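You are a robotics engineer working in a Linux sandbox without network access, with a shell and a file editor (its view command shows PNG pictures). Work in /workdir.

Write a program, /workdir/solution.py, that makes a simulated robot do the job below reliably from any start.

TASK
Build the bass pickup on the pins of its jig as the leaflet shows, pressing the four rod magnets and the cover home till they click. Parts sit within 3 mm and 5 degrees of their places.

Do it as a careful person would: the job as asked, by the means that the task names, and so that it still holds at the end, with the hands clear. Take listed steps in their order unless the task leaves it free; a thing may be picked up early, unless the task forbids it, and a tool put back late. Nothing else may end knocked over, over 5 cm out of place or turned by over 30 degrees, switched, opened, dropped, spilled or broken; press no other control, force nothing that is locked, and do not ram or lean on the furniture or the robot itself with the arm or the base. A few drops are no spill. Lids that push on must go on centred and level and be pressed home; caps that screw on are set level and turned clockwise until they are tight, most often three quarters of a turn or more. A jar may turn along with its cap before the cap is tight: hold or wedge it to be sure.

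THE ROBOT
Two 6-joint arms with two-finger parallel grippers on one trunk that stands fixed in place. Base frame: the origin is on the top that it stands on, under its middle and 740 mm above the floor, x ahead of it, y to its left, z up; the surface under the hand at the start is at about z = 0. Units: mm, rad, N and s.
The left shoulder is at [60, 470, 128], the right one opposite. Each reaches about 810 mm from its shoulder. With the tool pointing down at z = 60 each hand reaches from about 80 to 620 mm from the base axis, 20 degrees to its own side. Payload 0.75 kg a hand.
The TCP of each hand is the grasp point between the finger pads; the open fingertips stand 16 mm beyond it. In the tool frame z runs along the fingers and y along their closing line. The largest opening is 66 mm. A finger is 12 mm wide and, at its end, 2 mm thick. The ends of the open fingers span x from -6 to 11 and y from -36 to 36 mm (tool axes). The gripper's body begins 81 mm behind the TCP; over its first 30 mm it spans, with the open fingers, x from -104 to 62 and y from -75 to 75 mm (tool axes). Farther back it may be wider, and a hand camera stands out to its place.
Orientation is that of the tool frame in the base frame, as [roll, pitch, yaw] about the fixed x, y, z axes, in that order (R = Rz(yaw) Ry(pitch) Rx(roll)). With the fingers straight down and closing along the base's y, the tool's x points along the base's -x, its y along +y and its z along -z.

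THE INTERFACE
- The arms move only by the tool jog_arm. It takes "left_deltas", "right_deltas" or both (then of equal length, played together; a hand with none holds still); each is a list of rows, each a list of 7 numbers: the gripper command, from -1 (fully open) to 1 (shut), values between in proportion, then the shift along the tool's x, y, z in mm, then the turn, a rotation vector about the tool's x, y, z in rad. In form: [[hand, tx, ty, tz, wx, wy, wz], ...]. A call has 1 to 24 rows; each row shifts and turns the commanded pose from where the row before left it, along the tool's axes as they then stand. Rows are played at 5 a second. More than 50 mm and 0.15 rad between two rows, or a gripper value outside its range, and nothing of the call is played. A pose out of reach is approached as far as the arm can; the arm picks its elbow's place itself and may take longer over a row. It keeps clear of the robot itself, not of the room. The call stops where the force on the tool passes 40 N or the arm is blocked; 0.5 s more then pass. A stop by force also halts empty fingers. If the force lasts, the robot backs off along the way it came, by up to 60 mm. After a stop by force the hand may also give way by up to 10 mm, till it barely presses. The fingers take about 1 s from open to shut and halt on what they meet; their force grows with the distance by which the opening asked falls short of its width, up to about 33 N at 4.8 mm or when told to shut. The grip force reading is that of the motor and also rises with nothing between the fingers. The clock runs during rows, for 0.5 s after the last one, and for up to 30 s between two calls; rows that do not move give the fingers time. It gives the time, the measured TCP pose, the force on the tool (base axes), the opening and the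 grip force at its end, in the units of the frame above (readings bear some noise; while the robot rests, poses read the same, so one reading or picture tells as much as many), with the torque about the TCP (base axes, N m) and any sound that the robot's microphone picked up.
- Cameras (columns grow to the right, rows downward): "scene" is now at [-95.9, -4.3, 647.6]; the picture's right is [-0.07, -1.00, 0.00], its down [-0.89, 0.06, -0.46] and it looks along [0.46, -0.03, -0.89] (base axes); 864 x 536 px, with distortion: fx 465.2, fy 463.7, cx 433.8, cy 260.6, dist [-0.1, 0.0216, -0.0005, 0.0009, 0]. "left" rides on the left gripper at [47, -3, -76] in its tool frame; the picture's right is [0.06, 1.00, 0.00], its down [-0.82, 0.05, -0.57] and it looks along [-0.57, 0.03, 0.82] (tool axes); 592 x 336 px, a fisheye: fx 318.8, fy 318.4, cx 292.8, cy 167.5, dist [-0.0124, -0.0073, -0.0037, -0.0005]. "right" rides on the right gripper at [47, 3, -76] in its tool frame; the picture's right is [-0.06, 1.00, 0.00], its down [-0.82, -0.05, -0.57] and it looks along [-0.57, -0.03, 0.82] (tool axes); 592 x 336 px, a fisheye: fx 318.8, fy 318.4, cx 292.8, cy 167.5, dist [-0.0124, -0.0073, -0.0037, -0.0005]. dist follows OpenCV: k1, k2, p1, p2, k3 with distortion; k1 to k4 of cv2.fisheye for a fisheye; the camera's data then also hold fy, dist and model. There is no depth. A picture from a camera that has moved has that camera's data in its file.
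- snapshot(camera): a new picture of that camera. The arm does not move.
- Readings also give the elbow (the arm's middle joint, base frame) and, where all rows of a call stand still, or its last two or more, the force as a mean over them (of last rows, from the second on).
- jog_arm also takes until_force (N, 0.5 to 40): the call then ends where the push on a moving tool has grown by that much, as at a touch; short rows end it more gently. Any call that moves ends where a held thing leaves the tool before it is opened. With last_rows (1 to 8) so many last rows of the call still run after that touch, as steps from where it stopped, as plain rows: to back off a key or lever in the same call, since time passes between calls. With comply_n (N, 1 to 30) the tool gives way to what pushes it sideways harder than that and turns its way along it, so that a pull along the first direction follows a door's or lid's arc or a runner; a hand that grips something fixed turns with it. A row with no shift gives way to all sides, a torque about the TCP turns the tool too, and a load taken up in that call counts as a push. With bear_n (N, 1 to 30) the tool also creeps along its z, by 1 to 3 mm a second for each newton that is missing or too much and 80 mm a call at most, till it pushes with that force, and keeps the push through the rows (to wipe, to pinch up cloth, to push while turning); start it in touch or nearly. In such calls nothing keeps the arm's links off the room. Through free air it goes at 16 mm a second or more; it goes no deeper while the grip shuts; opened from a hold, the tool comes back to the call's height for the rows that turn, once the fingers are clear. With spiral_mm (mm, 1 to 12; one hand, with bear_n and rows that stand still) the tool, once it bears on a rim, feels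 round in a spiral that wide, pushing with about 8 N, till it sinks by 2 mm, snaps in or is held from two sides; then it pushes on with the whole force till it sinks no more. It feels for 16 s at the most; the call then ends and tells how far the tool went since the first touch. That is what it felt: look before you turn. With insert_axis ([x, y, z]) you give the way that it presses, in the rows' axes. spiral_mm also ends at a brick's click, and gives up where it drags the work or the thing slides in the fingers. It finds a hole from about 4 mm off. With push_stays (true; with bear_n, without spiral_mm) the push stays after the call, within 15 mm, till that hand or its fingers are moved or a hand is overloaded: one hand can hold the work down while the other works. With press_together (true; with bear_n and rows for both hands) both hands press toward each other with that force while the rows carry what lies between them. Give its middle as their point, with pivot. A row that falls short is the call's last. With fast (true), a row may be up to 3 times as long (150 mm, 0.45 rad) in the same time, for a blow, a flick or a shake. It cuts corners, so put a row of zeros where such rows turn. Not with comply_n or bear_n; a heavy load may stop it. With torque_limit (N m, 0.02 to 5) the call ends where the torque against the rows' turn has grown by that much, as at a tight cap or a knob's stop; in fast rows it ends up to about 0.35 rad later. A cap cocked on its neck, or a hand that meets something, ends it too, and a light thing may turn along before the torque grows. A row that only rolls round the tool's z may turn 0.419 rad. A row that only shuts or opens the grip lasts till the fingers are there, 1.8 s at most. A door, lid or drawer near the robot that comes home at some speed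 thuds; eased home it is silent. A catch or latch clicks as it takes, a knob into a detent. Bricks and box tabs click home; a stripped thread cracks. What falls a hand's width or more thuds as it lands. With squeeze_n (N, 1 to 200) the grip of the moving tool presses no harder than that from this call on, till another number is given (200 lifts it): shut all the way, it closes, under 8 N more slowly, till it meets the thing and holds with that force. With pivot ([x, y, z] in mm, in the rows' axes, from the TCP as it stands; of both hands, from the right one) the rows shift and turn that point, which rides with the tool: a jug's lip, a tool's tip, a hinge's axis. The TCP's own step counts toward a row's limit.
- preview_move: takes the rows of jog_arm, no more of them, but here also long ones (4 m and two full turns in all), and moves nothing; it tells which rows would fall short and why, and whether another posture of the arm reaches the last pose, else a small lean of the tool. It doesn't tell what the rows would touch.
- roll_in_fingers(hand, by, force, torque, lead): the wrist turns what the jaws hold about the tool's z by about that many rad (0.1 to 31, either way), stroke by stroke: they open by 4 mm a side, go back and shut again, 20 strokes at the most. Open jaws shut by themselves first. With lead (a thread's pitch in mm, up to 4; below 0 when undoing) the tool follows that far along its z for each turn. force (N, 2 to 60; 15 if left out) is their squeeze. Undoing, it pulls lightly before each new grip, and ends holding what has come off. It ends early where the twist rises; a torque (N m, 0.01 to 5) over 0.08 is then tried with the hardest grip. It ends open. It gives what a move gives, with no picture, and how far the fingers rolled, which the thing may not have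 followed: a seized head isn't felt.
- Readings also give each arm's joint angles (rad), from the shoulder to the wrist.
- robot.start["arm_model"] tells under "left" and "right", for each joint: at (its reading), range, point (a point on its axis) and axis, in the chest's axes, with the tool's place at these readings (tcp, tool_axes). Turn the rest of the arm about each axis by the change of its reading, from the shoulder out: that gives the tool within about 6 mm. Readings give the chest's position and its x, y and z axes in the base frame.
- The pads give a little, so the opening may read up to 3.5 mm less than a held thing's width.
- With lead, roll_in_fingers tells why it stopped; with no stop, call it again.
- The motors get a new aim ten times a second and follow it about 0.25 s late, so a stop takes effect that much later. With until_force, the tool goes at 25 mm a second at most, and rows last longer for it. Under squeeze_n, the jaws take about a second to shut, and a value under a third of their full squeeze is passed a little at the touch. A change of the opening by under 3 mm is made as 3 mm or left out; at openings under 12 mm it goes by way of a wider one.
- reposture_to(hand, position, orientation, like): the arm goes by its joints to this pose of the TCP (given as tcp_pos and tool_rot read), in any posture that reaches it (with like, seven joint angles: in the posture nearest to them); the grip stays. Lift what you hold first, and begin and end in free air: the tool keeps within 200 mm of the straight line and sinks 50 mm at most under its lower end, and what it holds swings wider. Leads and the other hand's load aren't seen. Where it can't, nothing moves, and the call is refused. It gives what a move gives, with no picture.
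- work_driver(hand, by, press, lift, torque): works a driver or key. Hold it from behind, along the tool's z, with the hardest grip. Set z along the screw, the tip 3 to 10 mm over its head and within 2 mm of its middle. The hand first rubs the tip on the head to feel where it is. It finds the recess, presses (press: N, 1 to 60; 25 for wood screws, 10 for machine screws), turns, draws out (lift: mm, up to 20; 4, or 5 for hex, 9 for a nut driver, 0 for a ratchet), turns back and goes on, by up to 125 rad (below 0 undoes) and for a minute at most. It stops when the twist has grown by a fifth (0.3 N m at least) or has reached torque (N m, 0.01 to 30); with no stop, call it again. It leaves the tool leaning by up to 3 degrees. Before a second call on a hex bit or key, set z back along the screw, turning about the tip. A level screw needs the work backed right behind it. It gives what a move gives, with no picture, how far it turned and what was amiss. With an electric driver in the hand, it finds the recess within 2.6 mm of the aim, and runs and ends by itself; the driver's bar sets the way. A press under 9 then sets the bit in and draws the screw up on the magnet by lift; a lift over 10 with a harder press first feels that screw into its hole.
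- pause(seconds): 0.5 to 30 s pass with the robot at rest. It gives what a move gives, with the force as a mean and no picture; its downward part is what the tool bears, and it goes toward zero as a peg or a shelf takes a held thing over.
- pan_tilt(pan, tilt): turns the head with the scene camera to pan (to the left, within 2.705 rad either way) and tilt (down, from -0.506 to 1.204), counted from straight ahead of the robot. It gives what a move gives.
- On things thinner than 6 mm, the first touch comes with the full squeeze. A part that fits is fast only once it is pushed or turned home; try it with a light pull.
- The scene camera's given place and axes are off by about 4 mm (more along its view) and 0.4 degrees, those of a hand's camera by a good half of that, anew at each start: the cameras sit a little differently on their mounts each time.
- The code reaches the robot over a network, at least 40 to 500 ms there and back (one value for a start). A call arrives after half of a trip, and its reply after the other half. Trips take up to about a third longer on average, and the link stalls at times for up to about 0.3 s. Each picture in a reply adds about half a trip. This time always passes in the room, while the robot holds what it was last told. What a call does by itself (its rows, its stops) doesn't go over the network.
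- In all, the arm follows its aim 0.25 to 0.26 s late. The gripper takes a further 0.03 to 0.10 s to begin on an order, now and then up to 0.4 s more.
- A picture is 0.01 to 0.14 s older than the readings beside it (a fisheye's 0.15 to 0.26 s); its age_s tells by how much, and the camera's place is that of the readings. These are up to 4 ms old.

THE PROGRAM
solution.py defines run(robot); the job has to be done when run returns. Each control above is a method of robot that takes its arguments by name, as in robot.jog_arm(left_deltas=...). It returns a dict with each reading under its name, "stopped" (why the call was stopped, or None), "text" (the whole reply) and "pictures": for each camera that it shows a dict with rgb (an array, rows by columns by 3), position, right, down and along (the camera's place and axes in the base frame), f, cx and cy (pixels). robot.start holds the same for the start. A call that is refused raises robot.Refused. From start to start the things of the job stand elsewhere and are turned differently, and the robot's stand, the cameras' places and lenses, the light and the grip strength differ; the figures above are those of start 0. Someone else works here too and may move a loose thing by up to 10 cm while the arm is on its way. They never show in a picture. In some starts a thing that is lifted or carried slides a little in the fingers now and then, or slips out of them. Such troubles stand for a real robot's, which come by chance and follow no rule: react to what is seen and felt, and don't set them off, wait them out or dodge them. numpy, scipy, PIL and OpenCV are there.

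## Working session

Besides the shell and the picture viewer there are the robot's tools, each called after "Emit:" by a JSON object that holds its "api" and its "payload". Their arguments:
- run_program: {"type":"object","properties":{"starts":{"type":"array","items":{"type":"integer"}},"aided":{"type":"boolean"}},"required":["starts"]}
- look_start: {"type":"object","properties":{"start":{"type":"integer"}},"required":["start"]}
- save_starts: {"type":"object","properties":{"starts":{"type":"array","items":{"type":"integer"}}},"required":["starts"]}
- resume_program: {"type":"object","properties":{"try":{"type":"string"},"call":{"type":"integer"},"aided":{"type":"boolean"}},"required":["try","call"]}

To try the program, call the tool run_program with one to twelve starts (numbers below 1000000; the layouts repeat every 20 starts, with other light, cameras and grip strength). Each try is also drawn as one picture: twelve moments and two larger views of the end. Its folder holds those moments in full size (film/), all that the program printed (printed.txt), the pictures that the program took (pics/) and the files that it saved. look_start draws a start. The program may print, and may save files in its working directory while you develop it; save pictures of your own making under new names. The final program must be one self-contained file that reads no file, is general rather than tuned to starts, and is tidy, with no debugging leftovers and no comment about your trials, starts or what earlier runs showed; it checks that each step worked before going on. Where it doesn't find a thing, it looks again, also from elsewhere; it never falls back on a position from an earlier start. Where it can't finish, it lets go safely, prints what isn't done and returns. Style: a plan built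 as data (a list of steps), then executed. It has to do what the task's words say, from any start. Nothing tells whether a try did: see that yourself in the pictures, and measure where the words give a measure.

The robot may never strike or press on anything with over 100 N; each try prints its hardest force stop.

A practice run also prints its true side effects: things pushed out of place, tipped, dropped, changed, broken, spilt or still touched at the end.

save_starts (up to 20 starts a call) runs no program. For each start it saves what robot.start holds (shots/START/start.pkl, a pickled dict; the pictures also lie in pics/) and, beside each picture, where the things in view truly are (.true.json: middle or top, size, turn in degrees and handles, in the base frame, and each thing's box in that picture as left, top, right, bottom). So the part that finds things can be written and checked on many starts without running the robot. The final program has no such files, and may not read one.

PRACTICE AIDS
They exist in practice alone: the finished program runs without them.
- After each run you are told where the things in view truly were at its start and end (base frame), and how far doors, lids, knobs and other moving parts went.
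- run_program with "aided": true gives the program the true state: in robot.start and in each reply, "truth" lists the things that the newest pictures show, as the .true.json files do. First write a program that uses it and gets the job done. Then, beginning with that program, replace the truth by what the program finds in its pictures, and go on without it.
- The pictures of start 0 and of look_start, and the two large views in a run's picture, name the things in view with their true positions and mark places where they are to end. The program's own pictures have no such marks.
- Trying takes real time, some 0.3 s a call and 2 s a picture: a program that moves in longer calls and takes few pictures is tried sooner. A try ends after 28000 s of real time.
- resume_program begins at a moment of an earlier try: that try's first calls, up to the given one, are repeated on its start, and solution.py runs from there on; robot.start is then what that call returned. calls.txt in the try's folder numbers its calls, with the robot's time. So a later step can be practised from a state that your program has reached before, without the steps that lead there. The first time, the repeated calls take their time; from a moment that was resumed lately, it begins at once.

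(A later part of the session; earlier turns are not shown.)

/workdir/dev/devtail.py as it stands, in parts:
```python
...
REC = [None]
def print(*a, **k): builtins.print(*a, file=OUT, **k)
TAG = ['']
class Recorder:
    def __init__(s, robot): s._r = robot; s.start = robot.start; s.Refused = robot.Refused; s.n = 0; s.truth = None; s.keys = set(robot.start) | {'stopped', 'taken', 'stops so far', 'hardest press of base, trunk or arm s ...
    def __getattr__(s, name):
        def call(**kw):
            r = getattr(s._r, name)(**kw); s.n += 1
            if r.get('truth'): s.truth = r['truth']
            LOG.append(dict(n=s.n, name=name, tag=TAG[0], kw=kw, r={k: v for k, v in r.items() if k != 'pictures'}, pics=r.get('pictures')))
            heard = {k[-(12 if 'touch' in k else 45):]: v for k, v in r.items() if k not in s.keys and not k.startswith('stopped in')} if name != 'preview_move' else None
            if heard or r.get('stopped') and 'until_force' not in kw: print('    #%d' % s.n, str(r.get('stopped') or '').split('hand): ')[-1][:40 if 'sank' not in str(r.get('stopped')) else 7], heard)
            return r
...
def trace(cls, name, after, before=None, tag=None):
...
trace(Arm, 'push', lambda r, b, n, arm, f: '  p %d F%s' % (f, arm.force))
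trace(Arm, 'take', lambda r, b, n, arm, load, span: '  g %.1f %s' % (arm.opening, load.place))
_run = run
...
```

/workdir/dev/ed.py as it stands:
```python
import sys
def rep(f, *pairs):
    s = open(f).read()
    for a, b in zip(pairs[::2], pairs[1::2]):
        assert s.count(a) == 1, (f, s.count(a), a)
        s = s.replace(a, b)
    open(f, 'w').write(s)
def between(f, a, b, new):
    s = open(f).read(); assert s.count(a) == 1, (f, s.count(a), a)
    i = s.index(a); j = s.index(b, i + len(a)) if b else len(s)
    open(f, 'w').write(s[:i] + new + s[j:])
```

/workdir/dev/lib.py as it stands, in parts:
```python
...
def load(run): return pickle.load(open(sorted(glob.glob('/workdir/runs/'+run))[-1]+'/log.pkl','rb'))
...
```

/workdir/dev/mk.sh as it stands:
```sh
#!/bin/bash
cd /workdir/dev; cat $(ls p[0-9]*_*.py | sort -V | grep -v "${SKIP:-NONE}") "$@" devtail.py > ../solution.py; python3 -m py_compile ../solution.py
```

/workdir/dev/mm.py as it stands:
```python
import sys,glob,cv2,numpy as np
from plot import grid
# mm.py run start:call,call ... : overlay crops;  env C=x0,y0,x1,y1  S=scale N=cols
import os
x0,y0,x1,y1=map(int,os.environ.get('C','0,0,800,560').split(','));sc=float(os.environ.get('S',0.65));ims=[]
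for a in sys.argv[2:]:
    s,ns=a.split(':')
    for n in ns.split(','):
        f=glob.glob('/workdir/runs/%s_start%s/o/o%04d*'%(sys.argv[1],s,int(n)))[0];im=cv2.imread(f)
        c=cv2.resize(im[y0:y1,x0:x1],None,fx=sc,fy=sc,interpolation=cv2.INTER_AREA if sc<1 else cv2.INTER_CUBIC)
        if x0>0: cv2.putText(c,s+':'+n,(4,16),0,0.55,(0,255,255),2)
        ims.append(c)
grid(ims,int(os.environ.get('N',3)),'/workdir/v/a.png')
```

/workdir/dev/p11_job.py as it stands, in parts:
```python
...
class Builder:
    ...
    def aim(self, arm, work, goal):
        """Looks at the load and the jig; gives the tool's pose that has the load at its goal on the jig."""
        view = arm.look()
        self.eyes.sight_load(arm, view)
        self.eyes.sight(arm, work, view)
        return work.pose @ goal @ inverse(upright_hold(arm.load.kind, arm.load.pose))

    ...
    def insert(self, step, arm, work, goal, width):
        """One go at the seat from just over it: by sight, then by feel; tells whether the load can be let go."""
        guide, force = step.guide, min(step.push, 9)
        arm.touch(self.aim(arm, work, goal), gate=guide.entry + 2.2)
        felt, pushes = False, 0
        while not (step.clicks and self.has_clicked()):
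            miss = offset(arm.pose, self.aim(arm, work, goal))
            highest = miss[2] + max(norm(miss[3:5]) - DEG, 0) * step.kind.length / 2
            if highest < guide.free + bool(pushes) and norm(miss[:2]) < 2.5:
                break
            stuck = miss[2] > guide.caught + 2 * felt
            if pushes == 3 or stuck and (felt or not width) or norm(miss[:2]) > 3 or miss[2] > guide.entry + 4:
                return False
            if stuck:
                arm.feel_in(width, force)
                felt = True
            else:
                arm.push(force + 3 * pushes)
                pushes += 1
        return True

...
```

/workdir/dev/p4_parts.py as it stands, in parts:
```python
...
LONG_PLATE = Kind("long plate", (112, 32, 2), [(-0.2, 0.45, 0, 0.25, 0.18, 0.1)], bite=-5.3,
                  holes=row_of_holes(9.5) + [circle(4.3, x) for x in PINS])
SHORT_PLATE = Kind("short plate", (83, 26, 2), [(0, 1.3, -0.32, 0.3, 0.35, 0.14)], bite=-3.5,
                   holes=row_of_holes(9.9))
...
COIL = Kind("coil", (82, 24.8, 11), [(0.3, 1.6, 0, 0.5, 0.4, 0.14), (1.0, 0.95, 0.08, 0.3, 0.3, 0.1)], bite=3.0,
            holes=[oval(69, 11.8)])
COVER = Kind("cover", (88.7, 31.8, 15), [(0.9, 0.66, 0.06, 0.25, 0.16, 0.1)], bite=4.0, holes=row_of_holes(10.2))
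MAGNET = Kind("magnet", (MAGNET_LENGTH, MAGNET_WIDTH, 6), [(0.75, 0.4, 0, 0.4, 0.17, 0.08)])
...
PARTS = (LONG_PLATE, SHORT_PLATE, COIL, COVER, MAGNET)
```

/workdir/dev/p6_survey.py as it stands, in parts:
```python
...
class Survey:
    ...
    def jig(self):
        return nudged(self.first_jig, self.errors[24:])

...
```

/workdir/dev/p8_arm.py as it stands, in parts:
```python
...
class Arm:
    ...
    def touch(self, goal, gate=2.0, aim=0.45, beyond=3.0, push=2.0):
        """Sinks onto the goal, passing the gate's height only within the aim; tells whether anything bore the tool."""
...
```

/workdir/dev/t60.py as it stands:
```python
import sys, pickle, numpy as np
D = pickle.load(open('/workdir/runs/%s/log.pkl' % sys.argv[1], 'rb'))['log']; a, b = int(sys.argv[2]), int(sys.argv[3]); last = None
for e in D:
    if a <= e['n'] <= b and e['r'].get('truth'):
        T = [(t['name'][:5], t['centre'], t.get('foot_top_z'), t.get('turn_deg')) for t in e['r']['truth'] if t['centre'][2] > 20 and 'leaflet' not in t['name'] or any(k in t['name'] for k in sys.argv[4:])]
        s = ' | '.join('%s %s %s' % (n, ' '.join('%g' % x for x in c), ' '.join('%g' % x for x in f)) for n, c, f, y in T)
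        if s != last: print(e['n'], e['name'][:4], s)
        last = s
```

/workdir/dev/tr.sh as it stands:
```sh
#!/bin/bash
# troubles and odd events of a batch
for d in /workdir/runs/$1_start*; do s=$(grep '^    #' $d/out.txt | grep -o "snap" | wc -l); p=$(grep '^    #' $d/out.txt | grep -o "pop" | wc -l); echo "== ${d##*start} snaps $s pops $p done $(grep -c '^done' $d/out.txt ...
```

```bash
cd /workdir/dev; cat > /tmp/e3.py <<'EOF'
from ed import *
rep('p11_job.py',
'''        arm.touch(self.aim(arm, work, goal), gate=guide.entry + 2.2)
        felt, pushes''', '''        arm.touch(self.aim(arm, work, goal), gate=guide.entry + 2.2, beyond=-0.8)
        felt, pushes''')
rep('devtail.py',
'''            r = getattr(s._r, name)(**kw); s.n += 1
''', '''            drop = False
            if name == 'jog_arm' and DROP[0] and DROP[0][0] + '_deltas' in kw and 'bear_n' not in kw:
                hand, t, span = DROP[0]; rows = kw[hand + '_deltas']; k = int((t - s.time) * 5)
                if k < len(rows) + 2:
                    rows = rows[:max(k, 1)]; g = 1 - 2 * (span + 6) / 66
                    kw = {hand + '_deltas': rows[:15] + [[g] + [0] * 6] * 4 + [[1] + [0] * 6] * 5} if len(rows) <= 15 else kw
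                    drop = len(rows) <= 15
            r = getattr(s._r, name)(**kw); s.n += 1; s.time = r.get('time', s.time)
            if drop:
                DROP[0] = None; r = dict(r, stopped='forced drop'); DROP[1] = s.n
            if DROP[1] and name == 'snapshot' and kw['camera'] == 'scene' and r.get('truth'):
                DROP[1] = None; print('LANDED #%d' % s.n, *['%s %s t%s y%s' % (t['name'][:5], t['centre'], t.get('tilt'), t.get('yaw')) for t in r['truth'] if t['name'].split()[-1] in DROP[2].name and not (DROP[2].name[:4] in ('long', 'shor') and t['name'][:4] != DROP[2].name[:4])], 'jig', JIGAT[0].round())
''',
'''s.n = 0; s.truth = None;''', '''s.n = 0; s.time = 0; s.truth = None;''',
'''TAG = ['']
''', '''TAG = ['']
DROP = [None, None, None]; JIGAT = [None]
START = int(os.getcwd().split('start')[-1].strip('/') or 0) if 'start' in os.getcwd() else 0
RND = np.random.default_rng(START); DROPPED = []
def arm_drop(arm, load, grasp):
    DROP[0] = None; JIGAT[0] = arm.survey.jig[:3, 3]; which = START // 1000
    kinds = {1: PARTS, 2: (LONG_PLATE,), 3: (MAGNET,), 4: (COIL, SHORT_PLATE, COVER)}.get(which, ())
    if load.kind in kinds and DROPPED.count(load.kind) < (2 if load.kind is MAGNET or which == 2 else 1) and RND.random() < (0.5 if which == 1 else 0.8):
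        DROPPED.append(load.kind); DROP[0] = arm.hand, REC[0].time + RND.uniform(1, 22), grasp.span(load.kind); DROP[2] = load.kind
''',
'''trace(Arm, 'take', lambda r, b, n, arm, load, span: '  g %.1f %s' % (arm.opening, load.place))''',
'''trace(Arm, 'take', lambda r, b, n, arm, load, span: '  g %.1f %s' % (arm.opening, load.place), arm_drop)
trace(Arm, 'let_go', None, lambda arm: DROP.__setitem__(0, None))''')
EOF
PYTHONPATH=. python3 /tmp/e3.py; ./mk.sh; grep -n "cwd\|getcwd" /workdir/runs/038_start140/printed.txt | head -2
```

```text
(no output)
```

Emit:
{"api": "run_program", "payload": {"starts": [2000,2003,2007,3001,3004,3008,3012,4002,4006,4007,4011,4013], "aided": true}}

```text
start 2000: the program ran to its end; ended at 858 s after 565 calls; force stops 0; side effects: none; picture: runs/039_start2000/film.png
truly, at the start (base frame, mm): long bobbin plate middle [326.0, 187.0, 17.0], turned -94.0 degrees; copper coil middle [407.0, 70.0, 6.0], turned -7.0 degrees; short bobbin plate middle [406.0, 181.0, 17.0], turned -94.0 degrees; rod magnet middle [297.0, 49.0, 5.0], turned 12.0 degrees; rod magnet middle [460.0, -171.0, 5.0], turned -114.0 degrees; rod magnet middle [459.0, -259.0, 5.0], turned -48.0 degrees; rod magnet middle [516.0, -124.0, 5.0], turned -24.0 degrees; oval pickup cover middle [184.0, 6.0, 8.0], turned -115.0 degrees; ribbed parts board middle [366.0, 184.0, 8.0], turned -94.0 degrees; magnet rack middle [430.0, -279.0, 7.0], turned -51.0 degrees; leaflet middle [657.0, -37.0, 133.0], turned -95.0 degrees
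truly, at the end (base frame, mm): long bobbin plate middle [370.0, -70.0, 31.0], turned 90.0 degrees; short bobbin plate middle [371.0, -70.0, 44.0], turned 90.0 degrees; rod magnet middle [370.0, -98.0, 40.0], turned -92.0 degrees; rod magnet middle [370.0, -60.0, 40.0], turned -62.0 degrees; rod magnet middle [370.0, -79.0, 40.0], turned -29.0 degrees; rod magnet middle [370.0, -41.0, 40.0], turned -91.0 degrees; oval pickup cover middle [370.0, -70.0, 40.0], turned -90.0 degrees; magnet rack middle [429.0, -279.0, 7.0], turned -51.0 degrees; ribbed parts board middle [366.0, 184.0, 8.0], turned -94.0 degrees

start 2003: the program ran to its end; ended at 831 s after 510 calls; force stops 0; side effects: none; picture: runs/039_start2003/film.png
truly, at the start (base frame, mm): long bobbin plate middle [195.0, 182.0, 17.0], turned -59.0 degrees; copper coil middle [320.0, -325.0, 6.0], turned 59.0 degrees; short bobbin plate middle [263.0, 223.0, 17.0], turned -59.0 degrees; rod magnet middle [183.0, 49.0, 5.0], turned 47.0 degrees; rod magnet middle [327.0, -178.0, 5.0], turned 63.0 degrees; rod magnet middle [215.0, -422.0, 5.0], turned 156.0 degrees; rod magnet middle [47.0, -220.0, 5.0], turned -6.0 degrees; oval pickup cover middle [131.0, -163.0, 8.0], turned -10.0 degrees; leaflet middle [492.0, 15.0, 133.0], turned -94.0 degrees; magnet rack middle [200.0, -290.0, 7.0], turned -90.0 degrees; ribbed parts board middle [229.0, 203.0, 8.0], turned -59.0 degrees
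truly, at the end (base frame, mm): long bobbin plate middle [270.0, -70.0, 31.0], turned 90.0 degrees; short bobbin plate middle [271.0, -69.0, 44.0], turned 90.0 degrees; rod magnet middle [270.0, -79.0, 40.0], turned -76.0 degrees; rod magnet middle [270.0, -60.0, 40.0], turned -59.0 degrees; rod magnet middle [270.0, -41.0, 40.0], turned -75.0 degrees; rod magnet middle [270.0, -98.0, 40.0], turned -119.0 degrees; oval pickup cover middle [270.0, -70.0, 40.0], turned 90.0 degrees; magnet rack middle [200.0, -290.0, 7.0], turned -90.0 degrees; ribbed parts board middle [229.0, 203.0, 8.0], turned -59.0 degrees

start 2007: the program ran to its end; ended at 3066 s after 2172 calls; force stops 0; side effects: none; picture: runs/039_start2007/film.png
truly, at the start (base frame, mm): long bobbin plate middle [249.0, 256.0, 17.0], turned -112.0 degrees; copper coil middle [103.0, 12.0, 6.0], turned 9.0 degrees; short bobbin plate middle [323.0, 226.0, 17.0], turned -112.0 degrees; rod magnet middle [357.0, -100.0, 5.0], turned -18.0 degrees; rod magnet middle [447.0, -261.0, 5.0], turned -115.0 degrees; rod magnet middle [293.0, -132.0, 5.0], turned -65.0 degrees; rod magnet middle [179.0, 41.0, 5.0], turned 173.0 degrees; oval pickup cover middle [310.0, -217.0, 8.0], turned -98.0 degrees; ribbed parts board middle [286.0, 241.0, 8.0], turned -112.0 degrees; leaflet middle [536.0, 55.0, 133.0], turned -90.0 degrees; magnet rack middle [200.0, -190.0, 7.0], turned -90.0 degrees
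truly, at the end (base frame, mm): long bobbin plate middle [270.0, 30.0, 31.0], turned -90.0 degrees; copper coil middle [269.0, 31.0, 38.0], turned -91.0 degrees; short bobbin plate middle [267.0, 30.0, 48.0], turned -85.0 degrees; rod magnet middle [301.0, 34.0, 17.0], turned 157.0 degrees; rod magnet middle [270.0, 39.0, 40.0], turned -74.0 degrees; oval pickup cover middle [310.0, -217.0, 8.0], turned -98.0 degrees; ribbed parts board middle [286.0, 241.0, 8.0], turned -112.0 degrees; magnet rack middle [200.0, -190.0, 7.0], turned -90.0 degrees

start 3001: the program ran to its end; ended at 1225 s after 722 calls; force stops 0; side effects: none; picture: runs/039_start3001/film.png
truly, at the start (base frame, mm): long bobbin plate middle [273.0, 143.0, 17.0], turned -57.0 degrees; copper coil middle [546.0, -268.0, 6.0], turned -32.0 degrees; short bobbin plate middle [340.0, 187.0, 17.0], turned -57.0 degrees; rod magnet middle [357.0, 25.0, 5.0], turned -97.0 degrees; rod magnet middle [283.0, -261.0, 5.0], turned 67.0 degrees; rod magnet middle [206.0, 17.0, 5.0], turned 113.0 degrees; rod magnet middle [399.0, -90.0, 5.0], turned 164.0 degrees; oval pickup cover middle [98.0, -78.0, 8.0], turned 55.0 degrees; ribbed parts board middle [307.0, 165.0, 8.0], turned -57.0 degrees; leaflet middle [539.0, 32.0, 133.0], turned -86.0 degrees; magnet rack middle [200.0, -290.0, 7.0], turned -90.0 degrees
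truly, at the end (base frame, mm): long bobbin plate middle [270.0, -70.0, 31.0], turned 90.0 degrees; short bobbin plate middle [271.0, -70.0, 44.0], turned 90.0 degrees; rod magnet middle [270.0, -60.0, 40.0], turned -73.0 degrees; rod magnet middle [270.0, -41.0, 40.0], turned -76.0 degrees; rod magnet middle [270.0, -98.0, 40.0], turned -72.0 degrees; rod magnet middle [270.0, -79.0, 40.0], turned -74.0 degrees; oval pickup cover middle [270.0, -70.0, 40.0], turned 91.0 degrees; magnet rack middle [200.0, -290.0, 7.0], turned -90.0 degrees; ribbed parts board middle [307.0, 165.0, 8.0], turned -57.0 degrees

start 3004: the program ran to its end; ended at 980 s after 608 calls; force stops 0; side effects: none; picture: runs/039_start3004/film.png
truly, at the start (base frame, mm): long bobbin plate middle [286.0, 248.0, 17.0], turned -62.0 degrees; copper coil middle [343.0, -136.0, 6.0], turned 15.0 degrees; short bobbin plate middle [357.0, 285.0, 17.0], turned -62.0 degrees; rod magnet middle [274.0, -308.0, 5.0], turned 43.0 degrees; rod magnet middle [164.0, -46.0, 5.0], turned 147.0 degrees; rod magnet middle [451.0, 99.0, 5.0], turned 33.0 degrees; rod magnet middle [440.0, -72.0, 5.0], turned -55.0 degrees; oval pickup cover middle [406.0, 71.0, 8.0], turned -90.0 degrees; ribbed parts board middle [322.0, 266.0, 8.0], turned -62.0 degrees; magnet rack middle [250.0, -190.0, 7.0], turned -90.0 degrees; leaflet middle [593.0, 9.0, 133.0], turned -86.0 degrees
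truly, at the end (base frame, mm): long bobbin plate middle [320.0, 30.0, 31.0], turned -90.0 degrees; short bobbin plate middle [321.0, 29.0, 44.0], turned -90.0 degrees; rod magnet middle [320.0, 58.0, 40.0], turned -92.0 degrees; rod magnet middle [320.0, 20.0, 40.0], turned -63.0 degrees; rod magnet middle [320.0, 1.0, 40.0], turned -86.0 degrees; rod magnet middle [320.0, 39.0, 40.0], turned -86.0 degrees; oval pickup cover middle [320.0, 30.0, 40.0], turned 90.0 degrees; ribbed parts board middle [322.0, 266.0, 8.0], turned -62.0 degrees; magnet rack middle [250.0, -190.0, 7.0], turned -90.0 degrees

start 3008: the program ran to its end; ended at 2684 s after 1691 calls; force stops 0; side effects: pk coil is still touched; picture: runs/039_start3008/film.png
truly, at the start (base frame, mm): long bobbin plate middle [157.0, 194.0, 17.0], turned -93.0 degrees; copper coil middle [397.0, -377.0, 6.0], turned -30.0 degrees; short bobbin plate middle [237.0, 189.0, 17.0], turned -93.0 degrees; rod magnet middle [183.0, -226.0, 5.0], turned -86.0 degrees; rod magnet middle [186.0, 69.0, 5.0], turned 148.0 degrees; rod magnet middle [61.0, -303.0, 5.0], turned -145.0 degrees; rod magnet middle [195.0, -327.0, 5.0], turned -127.0 degrees; oval pickup cover middle [330.0, -190.0, 8.0], turned -98.0 degrees; magnet rack middle [250.0, -240.0, 7.0], turned -90.0 degrees; ribbed parts board middle [197.0, 191.0, 8.0], turned -93.0 degrees; leaflet middle [587.0, 49.0, 133.0], turned -82.0 degrees
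truly, at the end (base frame, mm): long bobbin plate middle [320.0, -20.0, 31.0], turned -90.0 degrees; copper coil middle [320.0, -20.0, 90.0], turned 90.0 degrees; short bobbin plate middle [237.0, 189.0, 17.0], turned -93.0 degrees; rod magnet middle [321.0, -29.0, 40.0], turned -60.0 degrees; rod magnet middle [321.0, 18.0, 37.0], turned 3.0 degrees; rod magnet middle [320.0, -48.0, 40.0], turned -92.0 degrees; rod magnet middle [321.0, -10.0, 40.0], turned -30.0 degrees; oval pickup cover middle [330.0, -190.0, 8.0], turned -98.0 degrees; magnet rack middle [250.0, -240.0, 7.0], turned -90.0 degrees; ribbed parts board middle [197.0, 191.0, 8.0], turned -93.0 degrees; leaflet middle [587.0, 49.0, 133.0], turned -82.0 degrees
EXC TypeError("unsupported operand type(s) for -: 'NoneType' and 'float'")

start 3012: the program ran to its end; ended at 952 s after 676 calls; force stops 0; side effects: none; picture: runs/039_start3012/film.png
truly, at the start (base frame, mm): long bobbin plate middle [131.0, 275.0, 17.0], turned -75.0 degrees; copper coil middle [140.0, 20.0, 6.0], turned 6.0 degrees; short bobbin plate middle [208.0, 296.0, 17.0], turned -75.0 degrees; rod magnet middle [263.0, -108.0, 5.0], turned 130.0 degrees; rod magnet middle [158.0, -281.0, 5.0], turned -72.0 degrees; rod magnet middle [60.0, -151.0, 5.0], turned -172.0 degrees; rod magnet middle [277.0, -163.0, 5.0], turned -21.0 degrees; oval pickup cover middle [332.0, -78.0, 8.0], turned 51.0 degrees; leaflet middle [515.0, -15.0, 133.0], turned -83.0 degrees; magnet rack middle [239.0, -224.0, 7.0], turned -96.0 degrees; ribbed parts board middle [170.0, 285.0, 8.0], turned -75.0 degrees
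truly, at the end (base frame, mm): long bobbin plate middle [270.0, 30.0, 31.0], turned -90.0 degrees; short bobbin plate middle [270.0, 29.0, 44.0], turned -90.0 degrees; rod magnet middle [270.0, 58.0, 40.0], turned 16.0 degrees; rod magnet middle [270.0, 39.0, 40.0], turned -46.0 degrees; rod magnet middle [270.0, 20.0, 40.0], turned -30.0 degrees; rod magnet middle [270.0, 1.0, 40.0], turned -104.0 degrees; oval pickup cover middle [270.0, 30.0, 40.0], turned 90.0 degrees; ribbed parts board middle [170.0, 285.0, 8.0], turned -75.0 degrees; magnet rack middle [238.0, -224.0, 7.0], turned -95.0 degrees

start 4002: the program ran to its end; ended at 1033 s after 560 calls; force stops 0; side effects: none; picture: runs/039_start4002/film.png
truly, at the start (base frame, mm): long bobbin plate middle [306.0, 349.0, 17.0], turned -116.0 degrees; copper coil middle [464.0, 75.0, 6.0], turned -161.0 degrees; short bobbin plate middle [378.0, 314.0, 17.0], turned -116.0 degrees; rod magnet middle [173.0, 76.0, 5.0], turned 43.0 degrees; rod magnet middle [197.0, -41.0, 5.0], turned 16.0 degrees; rod magnet middle [209.0, 74.0, 5.0], turned -26.0 degrees; rod magnet middle [283.0, 64.0, 5.0], turned 39.0 degrees; oval pickup cover middle [406.0, -77.0, 8.0], turned 40.0 degrees; ribbed parts board middle [342.0, 332.0, 8.0], turned -116.0 degrees; magnet rack middle [300.0, -140.0, 7.0], turned -90.0 degrees
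truly, at the end (base frame, mm): long bobbin plate middle [370.0, 80.0, 31.0], turned -90.0 degrees; copper coil middle [370.0, 79.0, 38.0], turned -91.0 degrees; short bobbin plate middle [397.0, 92.0, 13.0], turned 94.0 degrees; rod magnet middle [370.0, 109.0, 40.0], turned -118.0 degrees; rod magnet middle [370.0, 52.0, 40.0], turned -90.0 degrees; rod magnet middle [370.0, 71.0, 40.0], turned -121.0 degrees; rod magnet middle [370.0, 90.0, 40.0], turned -136.0 degrees; oval pickup cover middle [406.0, -77.0, 8.0], turned 40.0 degrees; ribbed parts board middle [342.0, 332.0, 8.0], turned -116.0 degrees; magnet rack middle [300.0, -140.0, 7.0], turned -90.0 degrees

start 4006: the program ran to its end; ended at 603 s after 431 calls; force stops 0; side effects: none; picture: runs/039_start4006/film.png
truly, at the start (base frame, mm): long bobbin plate middle [120.0, 211.0, 17.0], turned -109.0 degrees; copper coil middle [284.0, -224.0, 6.0], turned 166.0 degrees; short bobbin plate middle [196.0, 185.0, 17.0], turned -109.0 degrees; rod magnet middle [136.0, -109.0, 5.0], turned 83.0 degrees; rod magnet middle [311.0, -301.0, 5.0], turned 77.0 degrees; rod magnet middle [310.0, -395.0, 5.0], turned -12.0 degrees; rod magnet middle [205.0, -343.0, 5.0], turned -128.0 degrees; oval pickup cover middle [312.0, -130.0, 8.0], turned 123.0 degrees; leaflet middle [463.0, 50.0, 133.0], turned -90.0 degrees; ribbed parts board middle [158.0, 198.0, 8.0], turned -109.0 degrees; magnet rack middle [150.0, -240.0, 7.0], turned -90.0 degrees
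truly, at the end (base frame, mm): long bobbin plate middle [220.0, -20.0, 31.0], turned -90.0 degrees; copper coil middle [220.0, -20.0, 38.0], turned -90.0 degrees; short bobbin plate middle [220.0, -20.0, 44.0], turned -90.0 degrees; rod magnet middle [220.0, -10.0, 40.0], turned -77.0 degrees; rod magnet middle [220.0, -29.0, 40.0], turned -77.0 degrees; rod magnet middle [220.0, 9.0, 40.0], turned -34.0 degrees; rod magnet middle [220.0, -48.0, 40.0], turned -16.0 degrees; oval pickup cover middle [220.0, -20.0, 40.0], turned -90.0 degrees; magnet rack middle [150.0, -240.0, 7.0], turned -90.0 degrees; ribbed parts board middle [158.0, 198.0, 8.0], turned -109.0 degrees

start 4007: the program ran to its end; ended at 1291 s after 889 calls; force stops 0; side effects: none; picture: runs/039_start4007/film.png
truly, at the start (base frame, mm): long bobbin plate middle [249.0, 256.0, 17.0], turned -112.0 degrees; copper coil middle [103.0, 12.0, 6.0], turned 9.0 degrees; short bobbin plate middle [323.0, 226.0, 17.0], turned -112.0 degrees; rod magnet middle [357.0, -100.0, 5.0], turned -17.0 degrees; rod magnet middle [447.0, -261.0, 5.0], turned -115.0 degrees; rod magnet middle [293.0, -132.0, 5.0], turned -65.0 degrees; rod magnet middle [179.0, 41.0, 5.0], turned 173.0 degrees; oval pickup cover middle [310.0, -217.0, 8.0], turned -98.0 degrees; magnet rack middle [200.0, -190.0, 7.0], turned -90.0 degrees; ribbed parts board middle [286.0, 241.0, 8.0], turned -112.0 degrees; leaflet middle [536.0, 55.0, 133.0], turned -90.0 degrees
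truly, at the end (base frame, mm): long bobbin plate middle [270.0, 30.0, 31.0], turned -90.0 degrees; oval pickup cover middle [271.0, 30.0, 41.0], turned -91.0 degrees; ribbed parts board middle [286.0, 241.0, 8.0], turned -112.0 degrees; magnet rack middle [200.0, -190.0, 7.0], turned -90.0 degrees

start 4011: the program ran to its end; ended at 1594 s after 933 calls; force stops 0; side effects: none; picture: runs/039_start4011/film.png
truly, at the start (base frame, mm): long bobbin plate middle [240.0, 242.0, 17.0], turned -98.0 degrees; copper coil middle [174.0, -3.0, 6.0], turned 81.0 degrees; short bobbin plate middle [319.0, 230.0, 17.0], turned -98.0 degrees; rod magnet middle [429.0, 68.0, 5.0], turned 132.0 degrees; rod magnet middle [58.0, -100.0, 5.0], turned -123.0 degrees; rod magnet middle [307.0, 100.0, 5.0], turned 85.0 degrees; rod magnet middle [382.0, -319.0, 5.0], turned -22.0 degrees; oval pickup cover middle [166.0, -298.0, 8.0], turned 89.0 degrees; ribbed parts board middle [279.0, 236.0, 8.0], turned -98.0 degrees; magnet rack middle [250.0, -240.0, 7.0], turned -90.0 degrees; leaflet middle [595.0, -6.0, 133.0], turned -93.0 degrees
truly, at the end (base frame, mm): long bobbin plate middle [320.0, -20.0, 31.0], turned 90.0 degrees; rod magnet middle [320.0, -10.0, 40.0], turned -58.0 degrees; rod magnet middle [320.0, -29.0, 40.0], turned -61.0 degrees; rod magnet middle [320.0, -48.0, 40.0], turned -59.0 degrees; rod magnet middle [320.0, 9.0, 40.0], turned -33.0 degrees; oval pickup cover middle [320.0, -20.0, 41.0], turned 90.0 degrees; ribbed parts board middle [279.0, 236.0, 8.0], turned -98.0 degrees; magnet rack middle [250.0, -240.0, 7.0], turned -90.0 degrees

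start 4013: the program ran to its end; ended at 863 s after 552 calls; force stops 0; side effects: none; picture: runs/039_start4013/film.png
truly, at the start (base frame, mm): long bobbin plate middle [245.0, 147.0, 17.0], turned -51.0 degrees; copper coil middle [225.0, -92.0, 6.0], turned 161.0 degrees; short bobbin plate middle [307.0, 197.0, 17.0], turned -51.0 degrees; rod magnet middle [450.0, -84.0, 5.0], turned -12.0 degrees; rod magnet middle [311.0, -51.0, 5.0], turned -79.0 degrees; rod magnet middle [386.0, -249.0, 5.0], turned 107.0 degrees; rod magnet middle [223.0, -163.0, 5.0], turned 116.0 degrees; oval pickup cover middle [490.0, -443.0, 8.0], turned 133.0 degrees; ribbed parts board middle [276.0, 172.0, 8.0], turned -51.0 degrees; magnet rack middle [300.0, -290.0, 7.0], turned -90.0 degrees; leaflet middle [598.0, -82.0, 133.0], turned -86.0 degrees
truly, at the end (base frame, mm): long bobbin plate middle [370.0, -70.0, 31.0], turned 90.0 degrees; copper coil middle [371.0, -70.0, 38.0], turned -90.0 degrees; short bobbin plate middle [370.0, -70.0, 44.0], turned 90.0 degrees; rod magnet middle [370.0, -41.0, 40.0], turned -106.0 degrees; rod magnet middle [370.0, -60.0, 40.0], turned -105.0 degrees; rod magnet middle [370.0, -79.0, 40.0], turned -75.0 degrees; rod magnet middle [370.0, -98.0, 40.0], turned -136.0 degrees; oval pickup cover middle [370.0, -70.0, 40.0], turned -90.0 degrees; magnet rack middle [300.0, -290.0, 7.0], turned -90.0 degrees; ribbed parts board middle [276.0, 172.0, 8.0], turned -51.0 degrees; short tone bar middle [250.0, 810.0, 7.0], turned 0.0 degrees
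```

```bash
cd /workdir/dev; ./tr.sh 039 4 | cut -c1-210 | grep -v "forced drop"
```

```text
== 2000 snaps 5 pops 0 done 8
LANDED #86 long  [370.0, -70.0, 31.0] t0 y90.0 jig [366. -73.  -0.]
== 2003 snaps 5 pops 0 done 8
LANDED #82 long  [270.0, -70.0, 31.0] t0 y90.0 jig [268. -69.   0.]
magnet 4: the magnet is not where it was
== 2007 snaps 4 pops 3 done 6
LANDED #86 long  [270.0, 30.0, 31.0] t0 y-90.0 jig [264.  26.  -0.]
coil: the coil does not go into its seat
a part was pressed again and again, but its click was not heard
coil: the coil does not go into its seat
a part was pressed again and again, but its click was not heard
coil: the coil does not go into its seat
11 short plate: no short plate is to be seen
stopped: gave up after 12 attempts (no short plate is to be seen); not done: short plate, cover pressed on
 c False
 c False
 #450 {'heard': 'pop'}
 #897 {'heard': 'pop'}
== 3001 snaps 5 pops 0 done 8
LANDED #258 rod m [270.0, -61.0, 40.0] t0 y-73.0 rod m [270.0, -42.0, 40.0] t0 y-76.0 rod m [206.0, 17.0, 5.0] t90 y113.0 rod m [384.0, -237.0, 5.0] t
LANDED #321 rod m [270.0, -61.0, 40.0] t0 y-73.0 rod m [270.0, -42.0, 40.0] t0 y-76.0 rod m [206.0, 17.0, 5.0] t90 y113.0 rod m [379.0, -234.0, 5.0] t
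== 3004 snaps 5 pops 0 done 8
LANDED #269 rod m [320.0, 59.0, 40.0] t0 y-92.0 rod m [281.0, -110.0, 5.0] t90 y-113.0 rod m [451.0, 99.0, 5.0] t90 y33.0 rod m [320.0, 40.0, 40.0] t0
== 3008 snaps 3 pops 3 done 5
LANDED #385 rod m [380.0, 155.0, 5.0] t90 y151.0 rod m [319.0, 17.0, 37.0] t90 y1.0 rod m [61.0, -303.0, 5.0] t90 y-145.0 rod m [320.0, -11.0, 40.0] t
magnet 4: the magnet is not where it was
4 coil: the right hand cannot reach its goal
coil: the coil does not go into its seat
2 coil: the right hand cannot reach its goal
Traceback (most recent call last):
TypeError: unsupported operand type(s) for -: 'NoneType' and 'float'

 c False
 c False
 c False
 c False
== 3012 snaps 5 pops 0 done 8
LANDED #131 rod m [253.0, -89.0, 5.0] t90 y-19.0 rod m [158.0, -281.0, 5.0] t90 y-72.0 rod m [60.0, -151.0, 5.0] t90 y-172.0 rod m [277.0, -163.0, 5.0
LANDED #164 rod m [362.0, 91.0, 5.0] t90 y-64.0 rod m [158.0, -281.0, 5.0] t90 y-72.0 rod m [60.0, -151.0, 5.0] t90 y-172.0 rod m [277.0, -163.0, 5.0]
== 4002 snaps 4 pops 0 done 6
LANDED #332 coppe [370.0, 79.0, 38.0] t0 y-91.0 jig [376.  76.   0.]
LANDED #354 short [397.0, 92.0, 13.0] t0 y94.0 jig [376.  76.   0.]
11 short plate: neither hand can get at the short plate
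stopped: gave up after 12 attempts (neither hand can get at the short plate); not done: short plate, cover pressed on
== 4006 snaps 5 pops 0 done 8
LANDED #324 coppe [220.0, -20.0, 38.0] t0 y-90.0 jig [220. -21.   0.]
LANDED #358 short [220.0, -20.0, 44.0] t0 y-90.0 jig [220. -21.   0.]
== 4007 snaps 4 pops 0 done 7
LANDED #387 coppe [270.0, 31.0, 38.0] t0 y90.0 jig [266.  27.   0.]
LANDED #463 oval  [271.0, 30.0, 41.0] t0 y-91.0 jig [266.  27.   0.]
11 cover pressed on: no cover is to be seen
stopped: gave up after 12 attempts (no cover is to be seen); not done: cover pressed on
== 4011 snaps 4 pops 0 done 7
LANDED #380 coppe [320.0, -20.0, 38.0] t0 y90.0 jig [321. -19.   0.]
LANDED #432 short [410.0, 180.0, 1.0] t0 y90.0 jig [321. -19.   0.]
LANDED #507 oval  [320.0, -20.0, 41.0] t0 y90.0 jig [321. -19.   0.]
11 cover pressed on: no cover is to be seen
stopped: gave up after 12 attempts (no cover is to be seen); not done: cover pressed on
== 4013 snaps 5 pops 0 done 8
LANDED #381 coppe [369.0, -70.0, 38.0] t0 y90.0 jig [377. -67.   0.]
LANDED #476 short [370.0, -70.0, 44.0] t0 y90.0 jig [377. -67.   0.]
```

```bash
cd /workdir/dev; grep -v "^  s \|^  t [TF][a-z]* [0-9] [^F]*$" /workdir/runs/039_start2007/out.txt | cut -c1-125 | awk '/SEAT magnet/{n++} n>=1' | head -64
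```

```text
#89 SEAT magnet right h337 l-40 r0.0 a-6 g14 e0 cost 1.0 at [ 446. -266.    5.]
  t True 6 [-1.6 -0.3 -2.9  0.3  0.1  0. ] F[-3.4 -0.2  5.7]
  g 8.0 [ 2.9 -0.  18.2]
  a #108 [ 0.9  2.3 34.   0.3  0.1  0. ] m0.55 slid [-0.1  0.  -0.   0.1] jig m0.85 [-1.8  0.6  1. ]
  a #111 [-0.2 -0.8  8.1 -0.5 -0.1  0. ] m0.58 slid [0.1 0.  0.  0.1] jig m0.70 [-1.8  0.4  0.6]
  t True 9 [ 0.3  0.6  3.2 -0.1  0.2 -0. ] F[ -7.7 -12.1   5.1]
    #121 it sank {' first touch': [0.1, -0.6, -0.9], 'heard': 'snap'}
  c [ 0.6 -0.1  0.2  0.2  0.2  0. ]
done: magnet 1 pressed into the long plate
#135 SEAT magnet right h30 l-45 r0.0 a-6 g14 e0 cost 1.4 at [ 290. -138.    5.]
  t True 10 [-0.6 -0.4 -1.6 -0.9 -0.7 -0.1] F[-4.3 -3.1 12.4]
  g 8.0 [ 1.8 -0.  19.4]
  a #158 [ 0.7  2.  32.7 -0.2  0.3 -0.3] m0.54 slid [-0.1  0.  -0.   0.2] jig m0.77 [-1.5  0.2  0.3]
  a #161 [ 0.2 -0.1  9.2  0.3  0.4 -0.2] m0.54 slid [ 0.  -0.   0.   0.2] jig m0.69 [-1.5  0.3  0.6]
  t True 5 [-0.2  0.5  4.  -0.   0.3 -0.4] F[-4.6 -8.   5. ]
    #167 it sank {' first touch': [0.3, -1.0, -2.0], 'heard': 'snap'}
  c [ 0.3 -0.   0.   0.   0.1 -0. ]
done: magnet 2 pressed into the long plate
#178 SEAT magnet right h75 l-35 r0.0 a-6 g14 e0 cost 1.5 at [ 354. -104.    5.]
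  t True 7 [-1.4 -0.9 -3.  -0.3 -1.  -0.3] F[-0.1 -2.2  8.1]
  g 8.0 [ 1.9  0.  18.5]
  l #193 m0.50 slid [ 2.5  0.   0.9 -0.8]
  l #198 m0.65 slid [ 1.2 -0.1 -2.8 -0.5]
  a #198 [ 2.9  2.2 36.8  0.4 -0.4 -0.2] m0.65 slid [ 1.2 -0.1 -2.8 -0.5] jig m0.68 [-1.7  0.   0.4]
  a #201 [-0.1  0.6  9.8  0.   0.3 -0.4] m0.67 slid [ 0.  -0.  -0.   0.1] jig m0.64 [-1.6  0.2  0.8]
  t True 11 [-1.   0.4  0.4  0.5  0.7 -0.6] F[-5.5 -6.7  5. ]
    #213  {' first touch': [-1.6, 0.1, 0.0]}
  t True 4 [-1.3  0.7  0.1  2.1  2.  -0.1] F[1.1 1.  5.3]
    #219  {' first touch': [-2.4, 1.3, -0.1]}
  c False
  c [ 0.7 -1.  -0.   0.3  0.2 -0. ]
  PRESS magnet 9
  t False 16 [-0.8 -1.8  4.9 -0.2  0.6 -0.2] F[-3.1  6.5  0.8]
  p 9 F[-3.   8.4 -1.4]
  c False
  c [-0.2 -0.4  0.   0.1 -0.  -0. ]
  PRESS magnet 11
  t False 16 [ 0.   0.3  3.6 -0.7  0.6  0.2] F[-4.1  7.8  0.1]
  p 11 F[-0.3  0.9  0.2]
  c [-1.2  2.  -0.3 -0.5 -0.4  0. ]
  PRESS magnet 13
  t False 11 [ 0.7  0.3  3.3 -0.9  0.4  0.1] F[ 2.2 -4.8  2. ]
  p 13 F[-0.6  0.9  0.3]
  c [-1.   2.3 -0.3 -0.6 -0.3  0. ]
done: magnet 3 pressed into the long plate
#316 STAGE magnet left h82 l10 r0.0 a0 g14 e0 cost 2.8 at [174.  36.   5.]
  t True 10 [ 1.  -0.4 -1.  -0.1 -0.2  0.3] F[-3.6 11.7  6.8]
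  g 8.0 [-0.1  0.  12.4]
  t True 4 [ 1.8 -0.8  1.6 -0.2 -0.3 -0.2] F[ 4.8 -5.8  6.8]
#356 SEAT magnet right h90 l-40 r0.0 a-6 g14 e0 cost 1.0 at [350.  90.   5.]
  t True 6 [-2.2 -0.1 -3.2  0.1 -0.7 -0.3] F[-0.1 -3.   5.7]
  g 8.0 [ 3.7 -0.  18.6]
  a #375 [ 1.   1.8 32.6  0.3  0.2 -0.1] m0.52 slid [-0.1  0.1 -0.1  0.1] jig m0.71 [-1.5 -0.4  0.4]
  a #378 [ 0.9 -0.3 10.  -0.3 -0.2 -0. ] m0.50 slid [-0.  -0.  -0.   0.1] jig m0.60 [-1.2 -0.5  0.4]
    #395  {'heard': 'snap'}
  t True 17 [-0.9  0.8  0.  -0.1  0.6 -0. ] F[ 1.1 -2.4  7.6]
  c [ 0.2 -0.   0.   0.   0.1 -0. ]
done: magnet 4 pressed into the long plate
#407 SEAT coil left h10 l30 r0.0 a0 g14 e0 cost 1.4 at [97.  7. -0.]
  g 23.8 [-3.6 -0.  18.5]
  a #425 [-0.8 -0.6 49.2 -0.1  0.4  0.2] m0.82 slid [-0.   0.1  0.   0. ] jig m0.92 [-0.2 -0.4  0.1]
  a #428 [ 0.9 -0.3 23.   0.  -0.3  0.3] m0.77 slid [-0.  0. -0. -0.] jig m0.84 [-0.1 -0.2  0.2]
  t True 17 [-0.6  0.1  9.7  0.3 -0.4 -0.1] F[ 2.3 -3.6  5.7]
  a #446 [-0.7  0.   9.7  0.2 -0.3  0. ] m0.77 slid [ 0.  -0.  -0.   0.1] jig m0.69 [-0.1 -0.1  0.2]
```

```bash
cd /workdir/dev; grep "^  s \|^#" /workdir/runs/039_start2007/out.txt | awk '/#178 SEAT/{n=1} /#316/{n=0} n' | cut -c1-100; head -3 /workdir/runs/039_start2007/out.txt; python3 t60.py 039_start2007 188 232 | sed 's/long  270 30 31 30 32 | //; s/rod m 270 [35][89] 40 30 49//g' | cut -c1-100; C=200,100,600,500 S=1 N=3 python3 mm.py 039 2007:182,189,193,198,201,223
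```

```text
#178 SEAT magnet right h75 l-35 r0.0 a-6 g14 e0 cost 1.5 at [ 354. -104.    5.]
  s #180 magnet m0.43 [ 0.3  5.8  0.2 -5.5]
  s #182 magnet m0.28 [ 0. -0.  0. -0.]
  s #190 magnet m0.23 [0. 0. 0. 0.]
  s #224 magnet m0.24 [0. 0. 0. 0.]
  s #224 magnet m0.26 [0. 0. 0. 0.]
  s #227 magnet m0.29 [ 1.   0.7 -0.  -0. ]
  s #227 magnet m0.30 [ 0.3  1.  -0.1  0. ]
  s #255 magnet m0.36 [-2.7 -0.9 -0.4 -0. ]
  s #255 magnet m0.34 [-1.5 -0.6 -0.5 -0. ]
  s #258 magnet m0.34 [ 0.4 -0.2  0.  -0. ]
  s #258 magnet m0.35 [ 0.4 -0.2  0.   0. ]
  s #286 magnet m0.36 [-2.  -1.2 -0.3  0. ]
  s #286 magnet m0.36 [-2.3 -0.9 -0.6  0. ]
  s #309 magnet m0.32 [-2.3 -0.9 -0.3  0. ]
  s #309 magnet m0.37 [-2.5 -1.  -0.7  0. ]
cal left 0.93 0.95 0.80 0.78 [-0.1 -0.  -0.5  0.4  1.   3.2  0.3  0.4  0.5  0.1 -0.  -0.1]
cal right 0.70 0.69 0.73 0.94 0.65 0.88 [ 1.9 -0.2  0.2 -5.5  1.1  3.   0.8  0.3 -0.8  0.1 -0.2 -0. ]
#53 SEAT long plate left h248 l0 r0.0 a0 g14 e0 cost 0.3 at [242. 253.  16.]
188 jog_  | rod m 270 40 40 30 49
192 jog_ rod m 360 -100 55 50 61 |  | rod m 270 40 40 30 49
194 prev rod m 360 -100 56 50 61 |  | rod m 270 40 40 30 49
195 jog_ rod m 267 14 94 85 104 |  | rod m 270 40 40 30 49
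196 jog_ rod m 272 16 82 72 91 |  | rod m 270 40 40 30 49
197 jog_ rod m 274 18 78 68 88 |  | rod m 270 40 40 30 49
199 jog_ rod m 269 19 57 48 67 |  | rod m 270 40 40 30 49
200 jog_ rod m 271 20 51 42 61 |  | rod m 270 40 40 30 49
202 jog_ rod m 271 20 47 38 57 |  | rod m 270 40 40 30 49
203 jog_ rod m 271 20 47 37 56 |  | rod m 270 40 40 30 49
204 jog_ rod m 271 20 45 36 55 |  | rod m 270 40 40 30 49
205 jog_ rod m 271 20 45 35 55 |  | rod m 270 40 40 30 49
206 jog_ rod m 271 20 44 34 54 |  | rod m 270 40 40 30 49
207 jog_ rod m 271 21 44 35 54 |  | rod m 270 40 40 30 49
208 jog_ rod m 271 20 42 33 52 |  | rod m 270 40 40 30 49
210 jog_ rod m 271 20 42 32 52 |  | rod m 270 40 40 30 49
212 jog_ rod m 271 21 42 32 52 |  | rod m 270 40 40 30 49
213 jog_ rod m 269 22 42 32 51 |  | rod m 270 40 40 30 49
214 jog_ rod m 269 22 42 32 52 |  | rod m 270 40 40 30 49
215 jog_ rod m 270 21 42 32 52 |  | rod m 270 40 40 30 49
216 jog_ rod m 271 20 42 32 52 |  | 
217 jog_ rod m 271 21 42 32 52 |  | rod m 270 40 40 30 49
219 jog_ rod m 269 23 42 32 52 |  | rod m 270 40 40 30 49
221 jog_ rod m 275 13 37 31 43 |  | Traceback (most recent call last):
  File "/workdir/dev/mm.py", line 9, in <module>
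    f=glob.glob('/workdir/runs/%s_start%s/o/o%04d*'%(sys.argv[1],s,int(n)))[0];im=cv2.imread(f)
      ~~~~~~~~~~~~~~~~~~~~~~~~~~~~~~~~~~~~~~~~~~~~~~~~~~~~~~~~~~~~~~~~~~~~~^^^
IndexError: list index out of range
```

View /workdir/v/a.png

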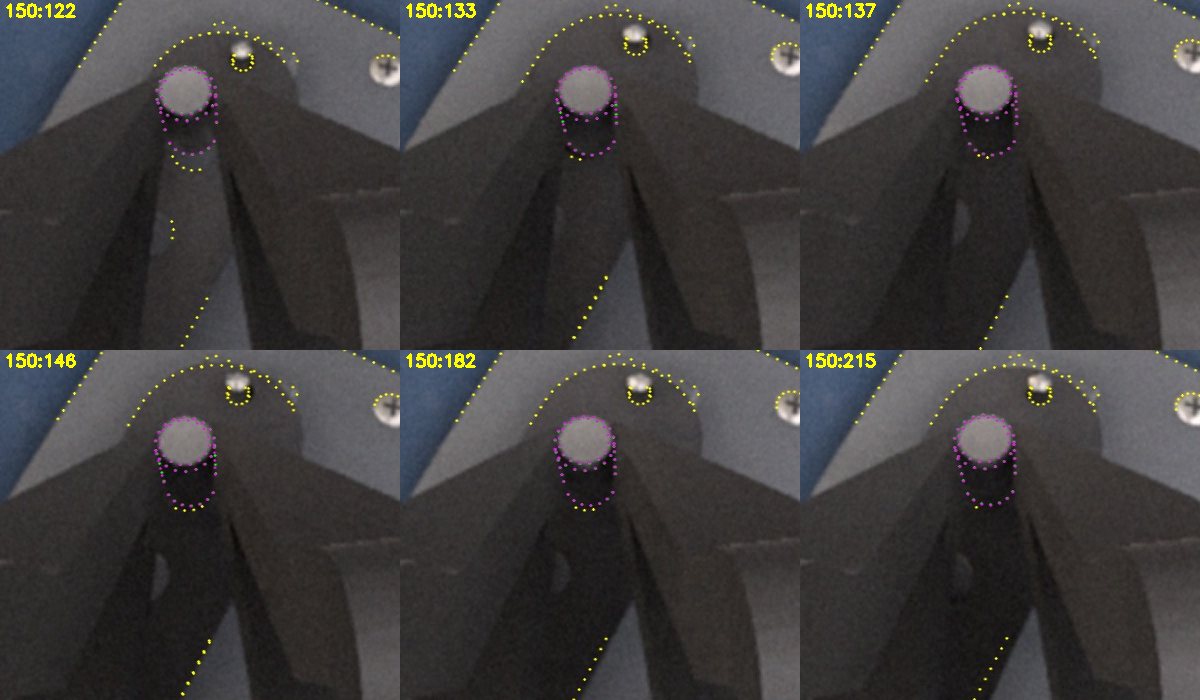

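```bash
cd /workdir/dev; C=200,100,600,460 S=1 N=3 python3 mm.py 039 2007:180,182,190,193,198,201; python3 - <<'EOF'
import pickle
D = pickle.load(open('/workdir/runs/039_start2007/log.pkl','rb'))['log']
for e in D:
    if e['n'] in (180,190,192,198,201,212,213,219): print(e['n'], [(t['centre'],t['tilt'],t['yaw']) for t in e['r']['truth'] if 'rod' in t['name'] and t['centre'][0]>260 and t['centre'][1]<30])
EOF
```

```text
180 [([357.0, -100.0, 5.0], 90, -18.0)]
190 [([357.0, -100.0, 5.0], 90, -18.0)]
192 [([360.0, -100.0, 55.0], 89, -17.0)]
198 [([274.0, 18.0, 78.0], 1, -74.0)]
201 [([271.0, 20.0, 51.0], 1, -75.0)]
212 [([271.0, 21.0, 42.0], 2, -75.0)]
213 [([269.0, 22.0, 42.0], 2, -75.0)]
219 [([269.0, 23.0, 42.0], 5, -77.0)]
```

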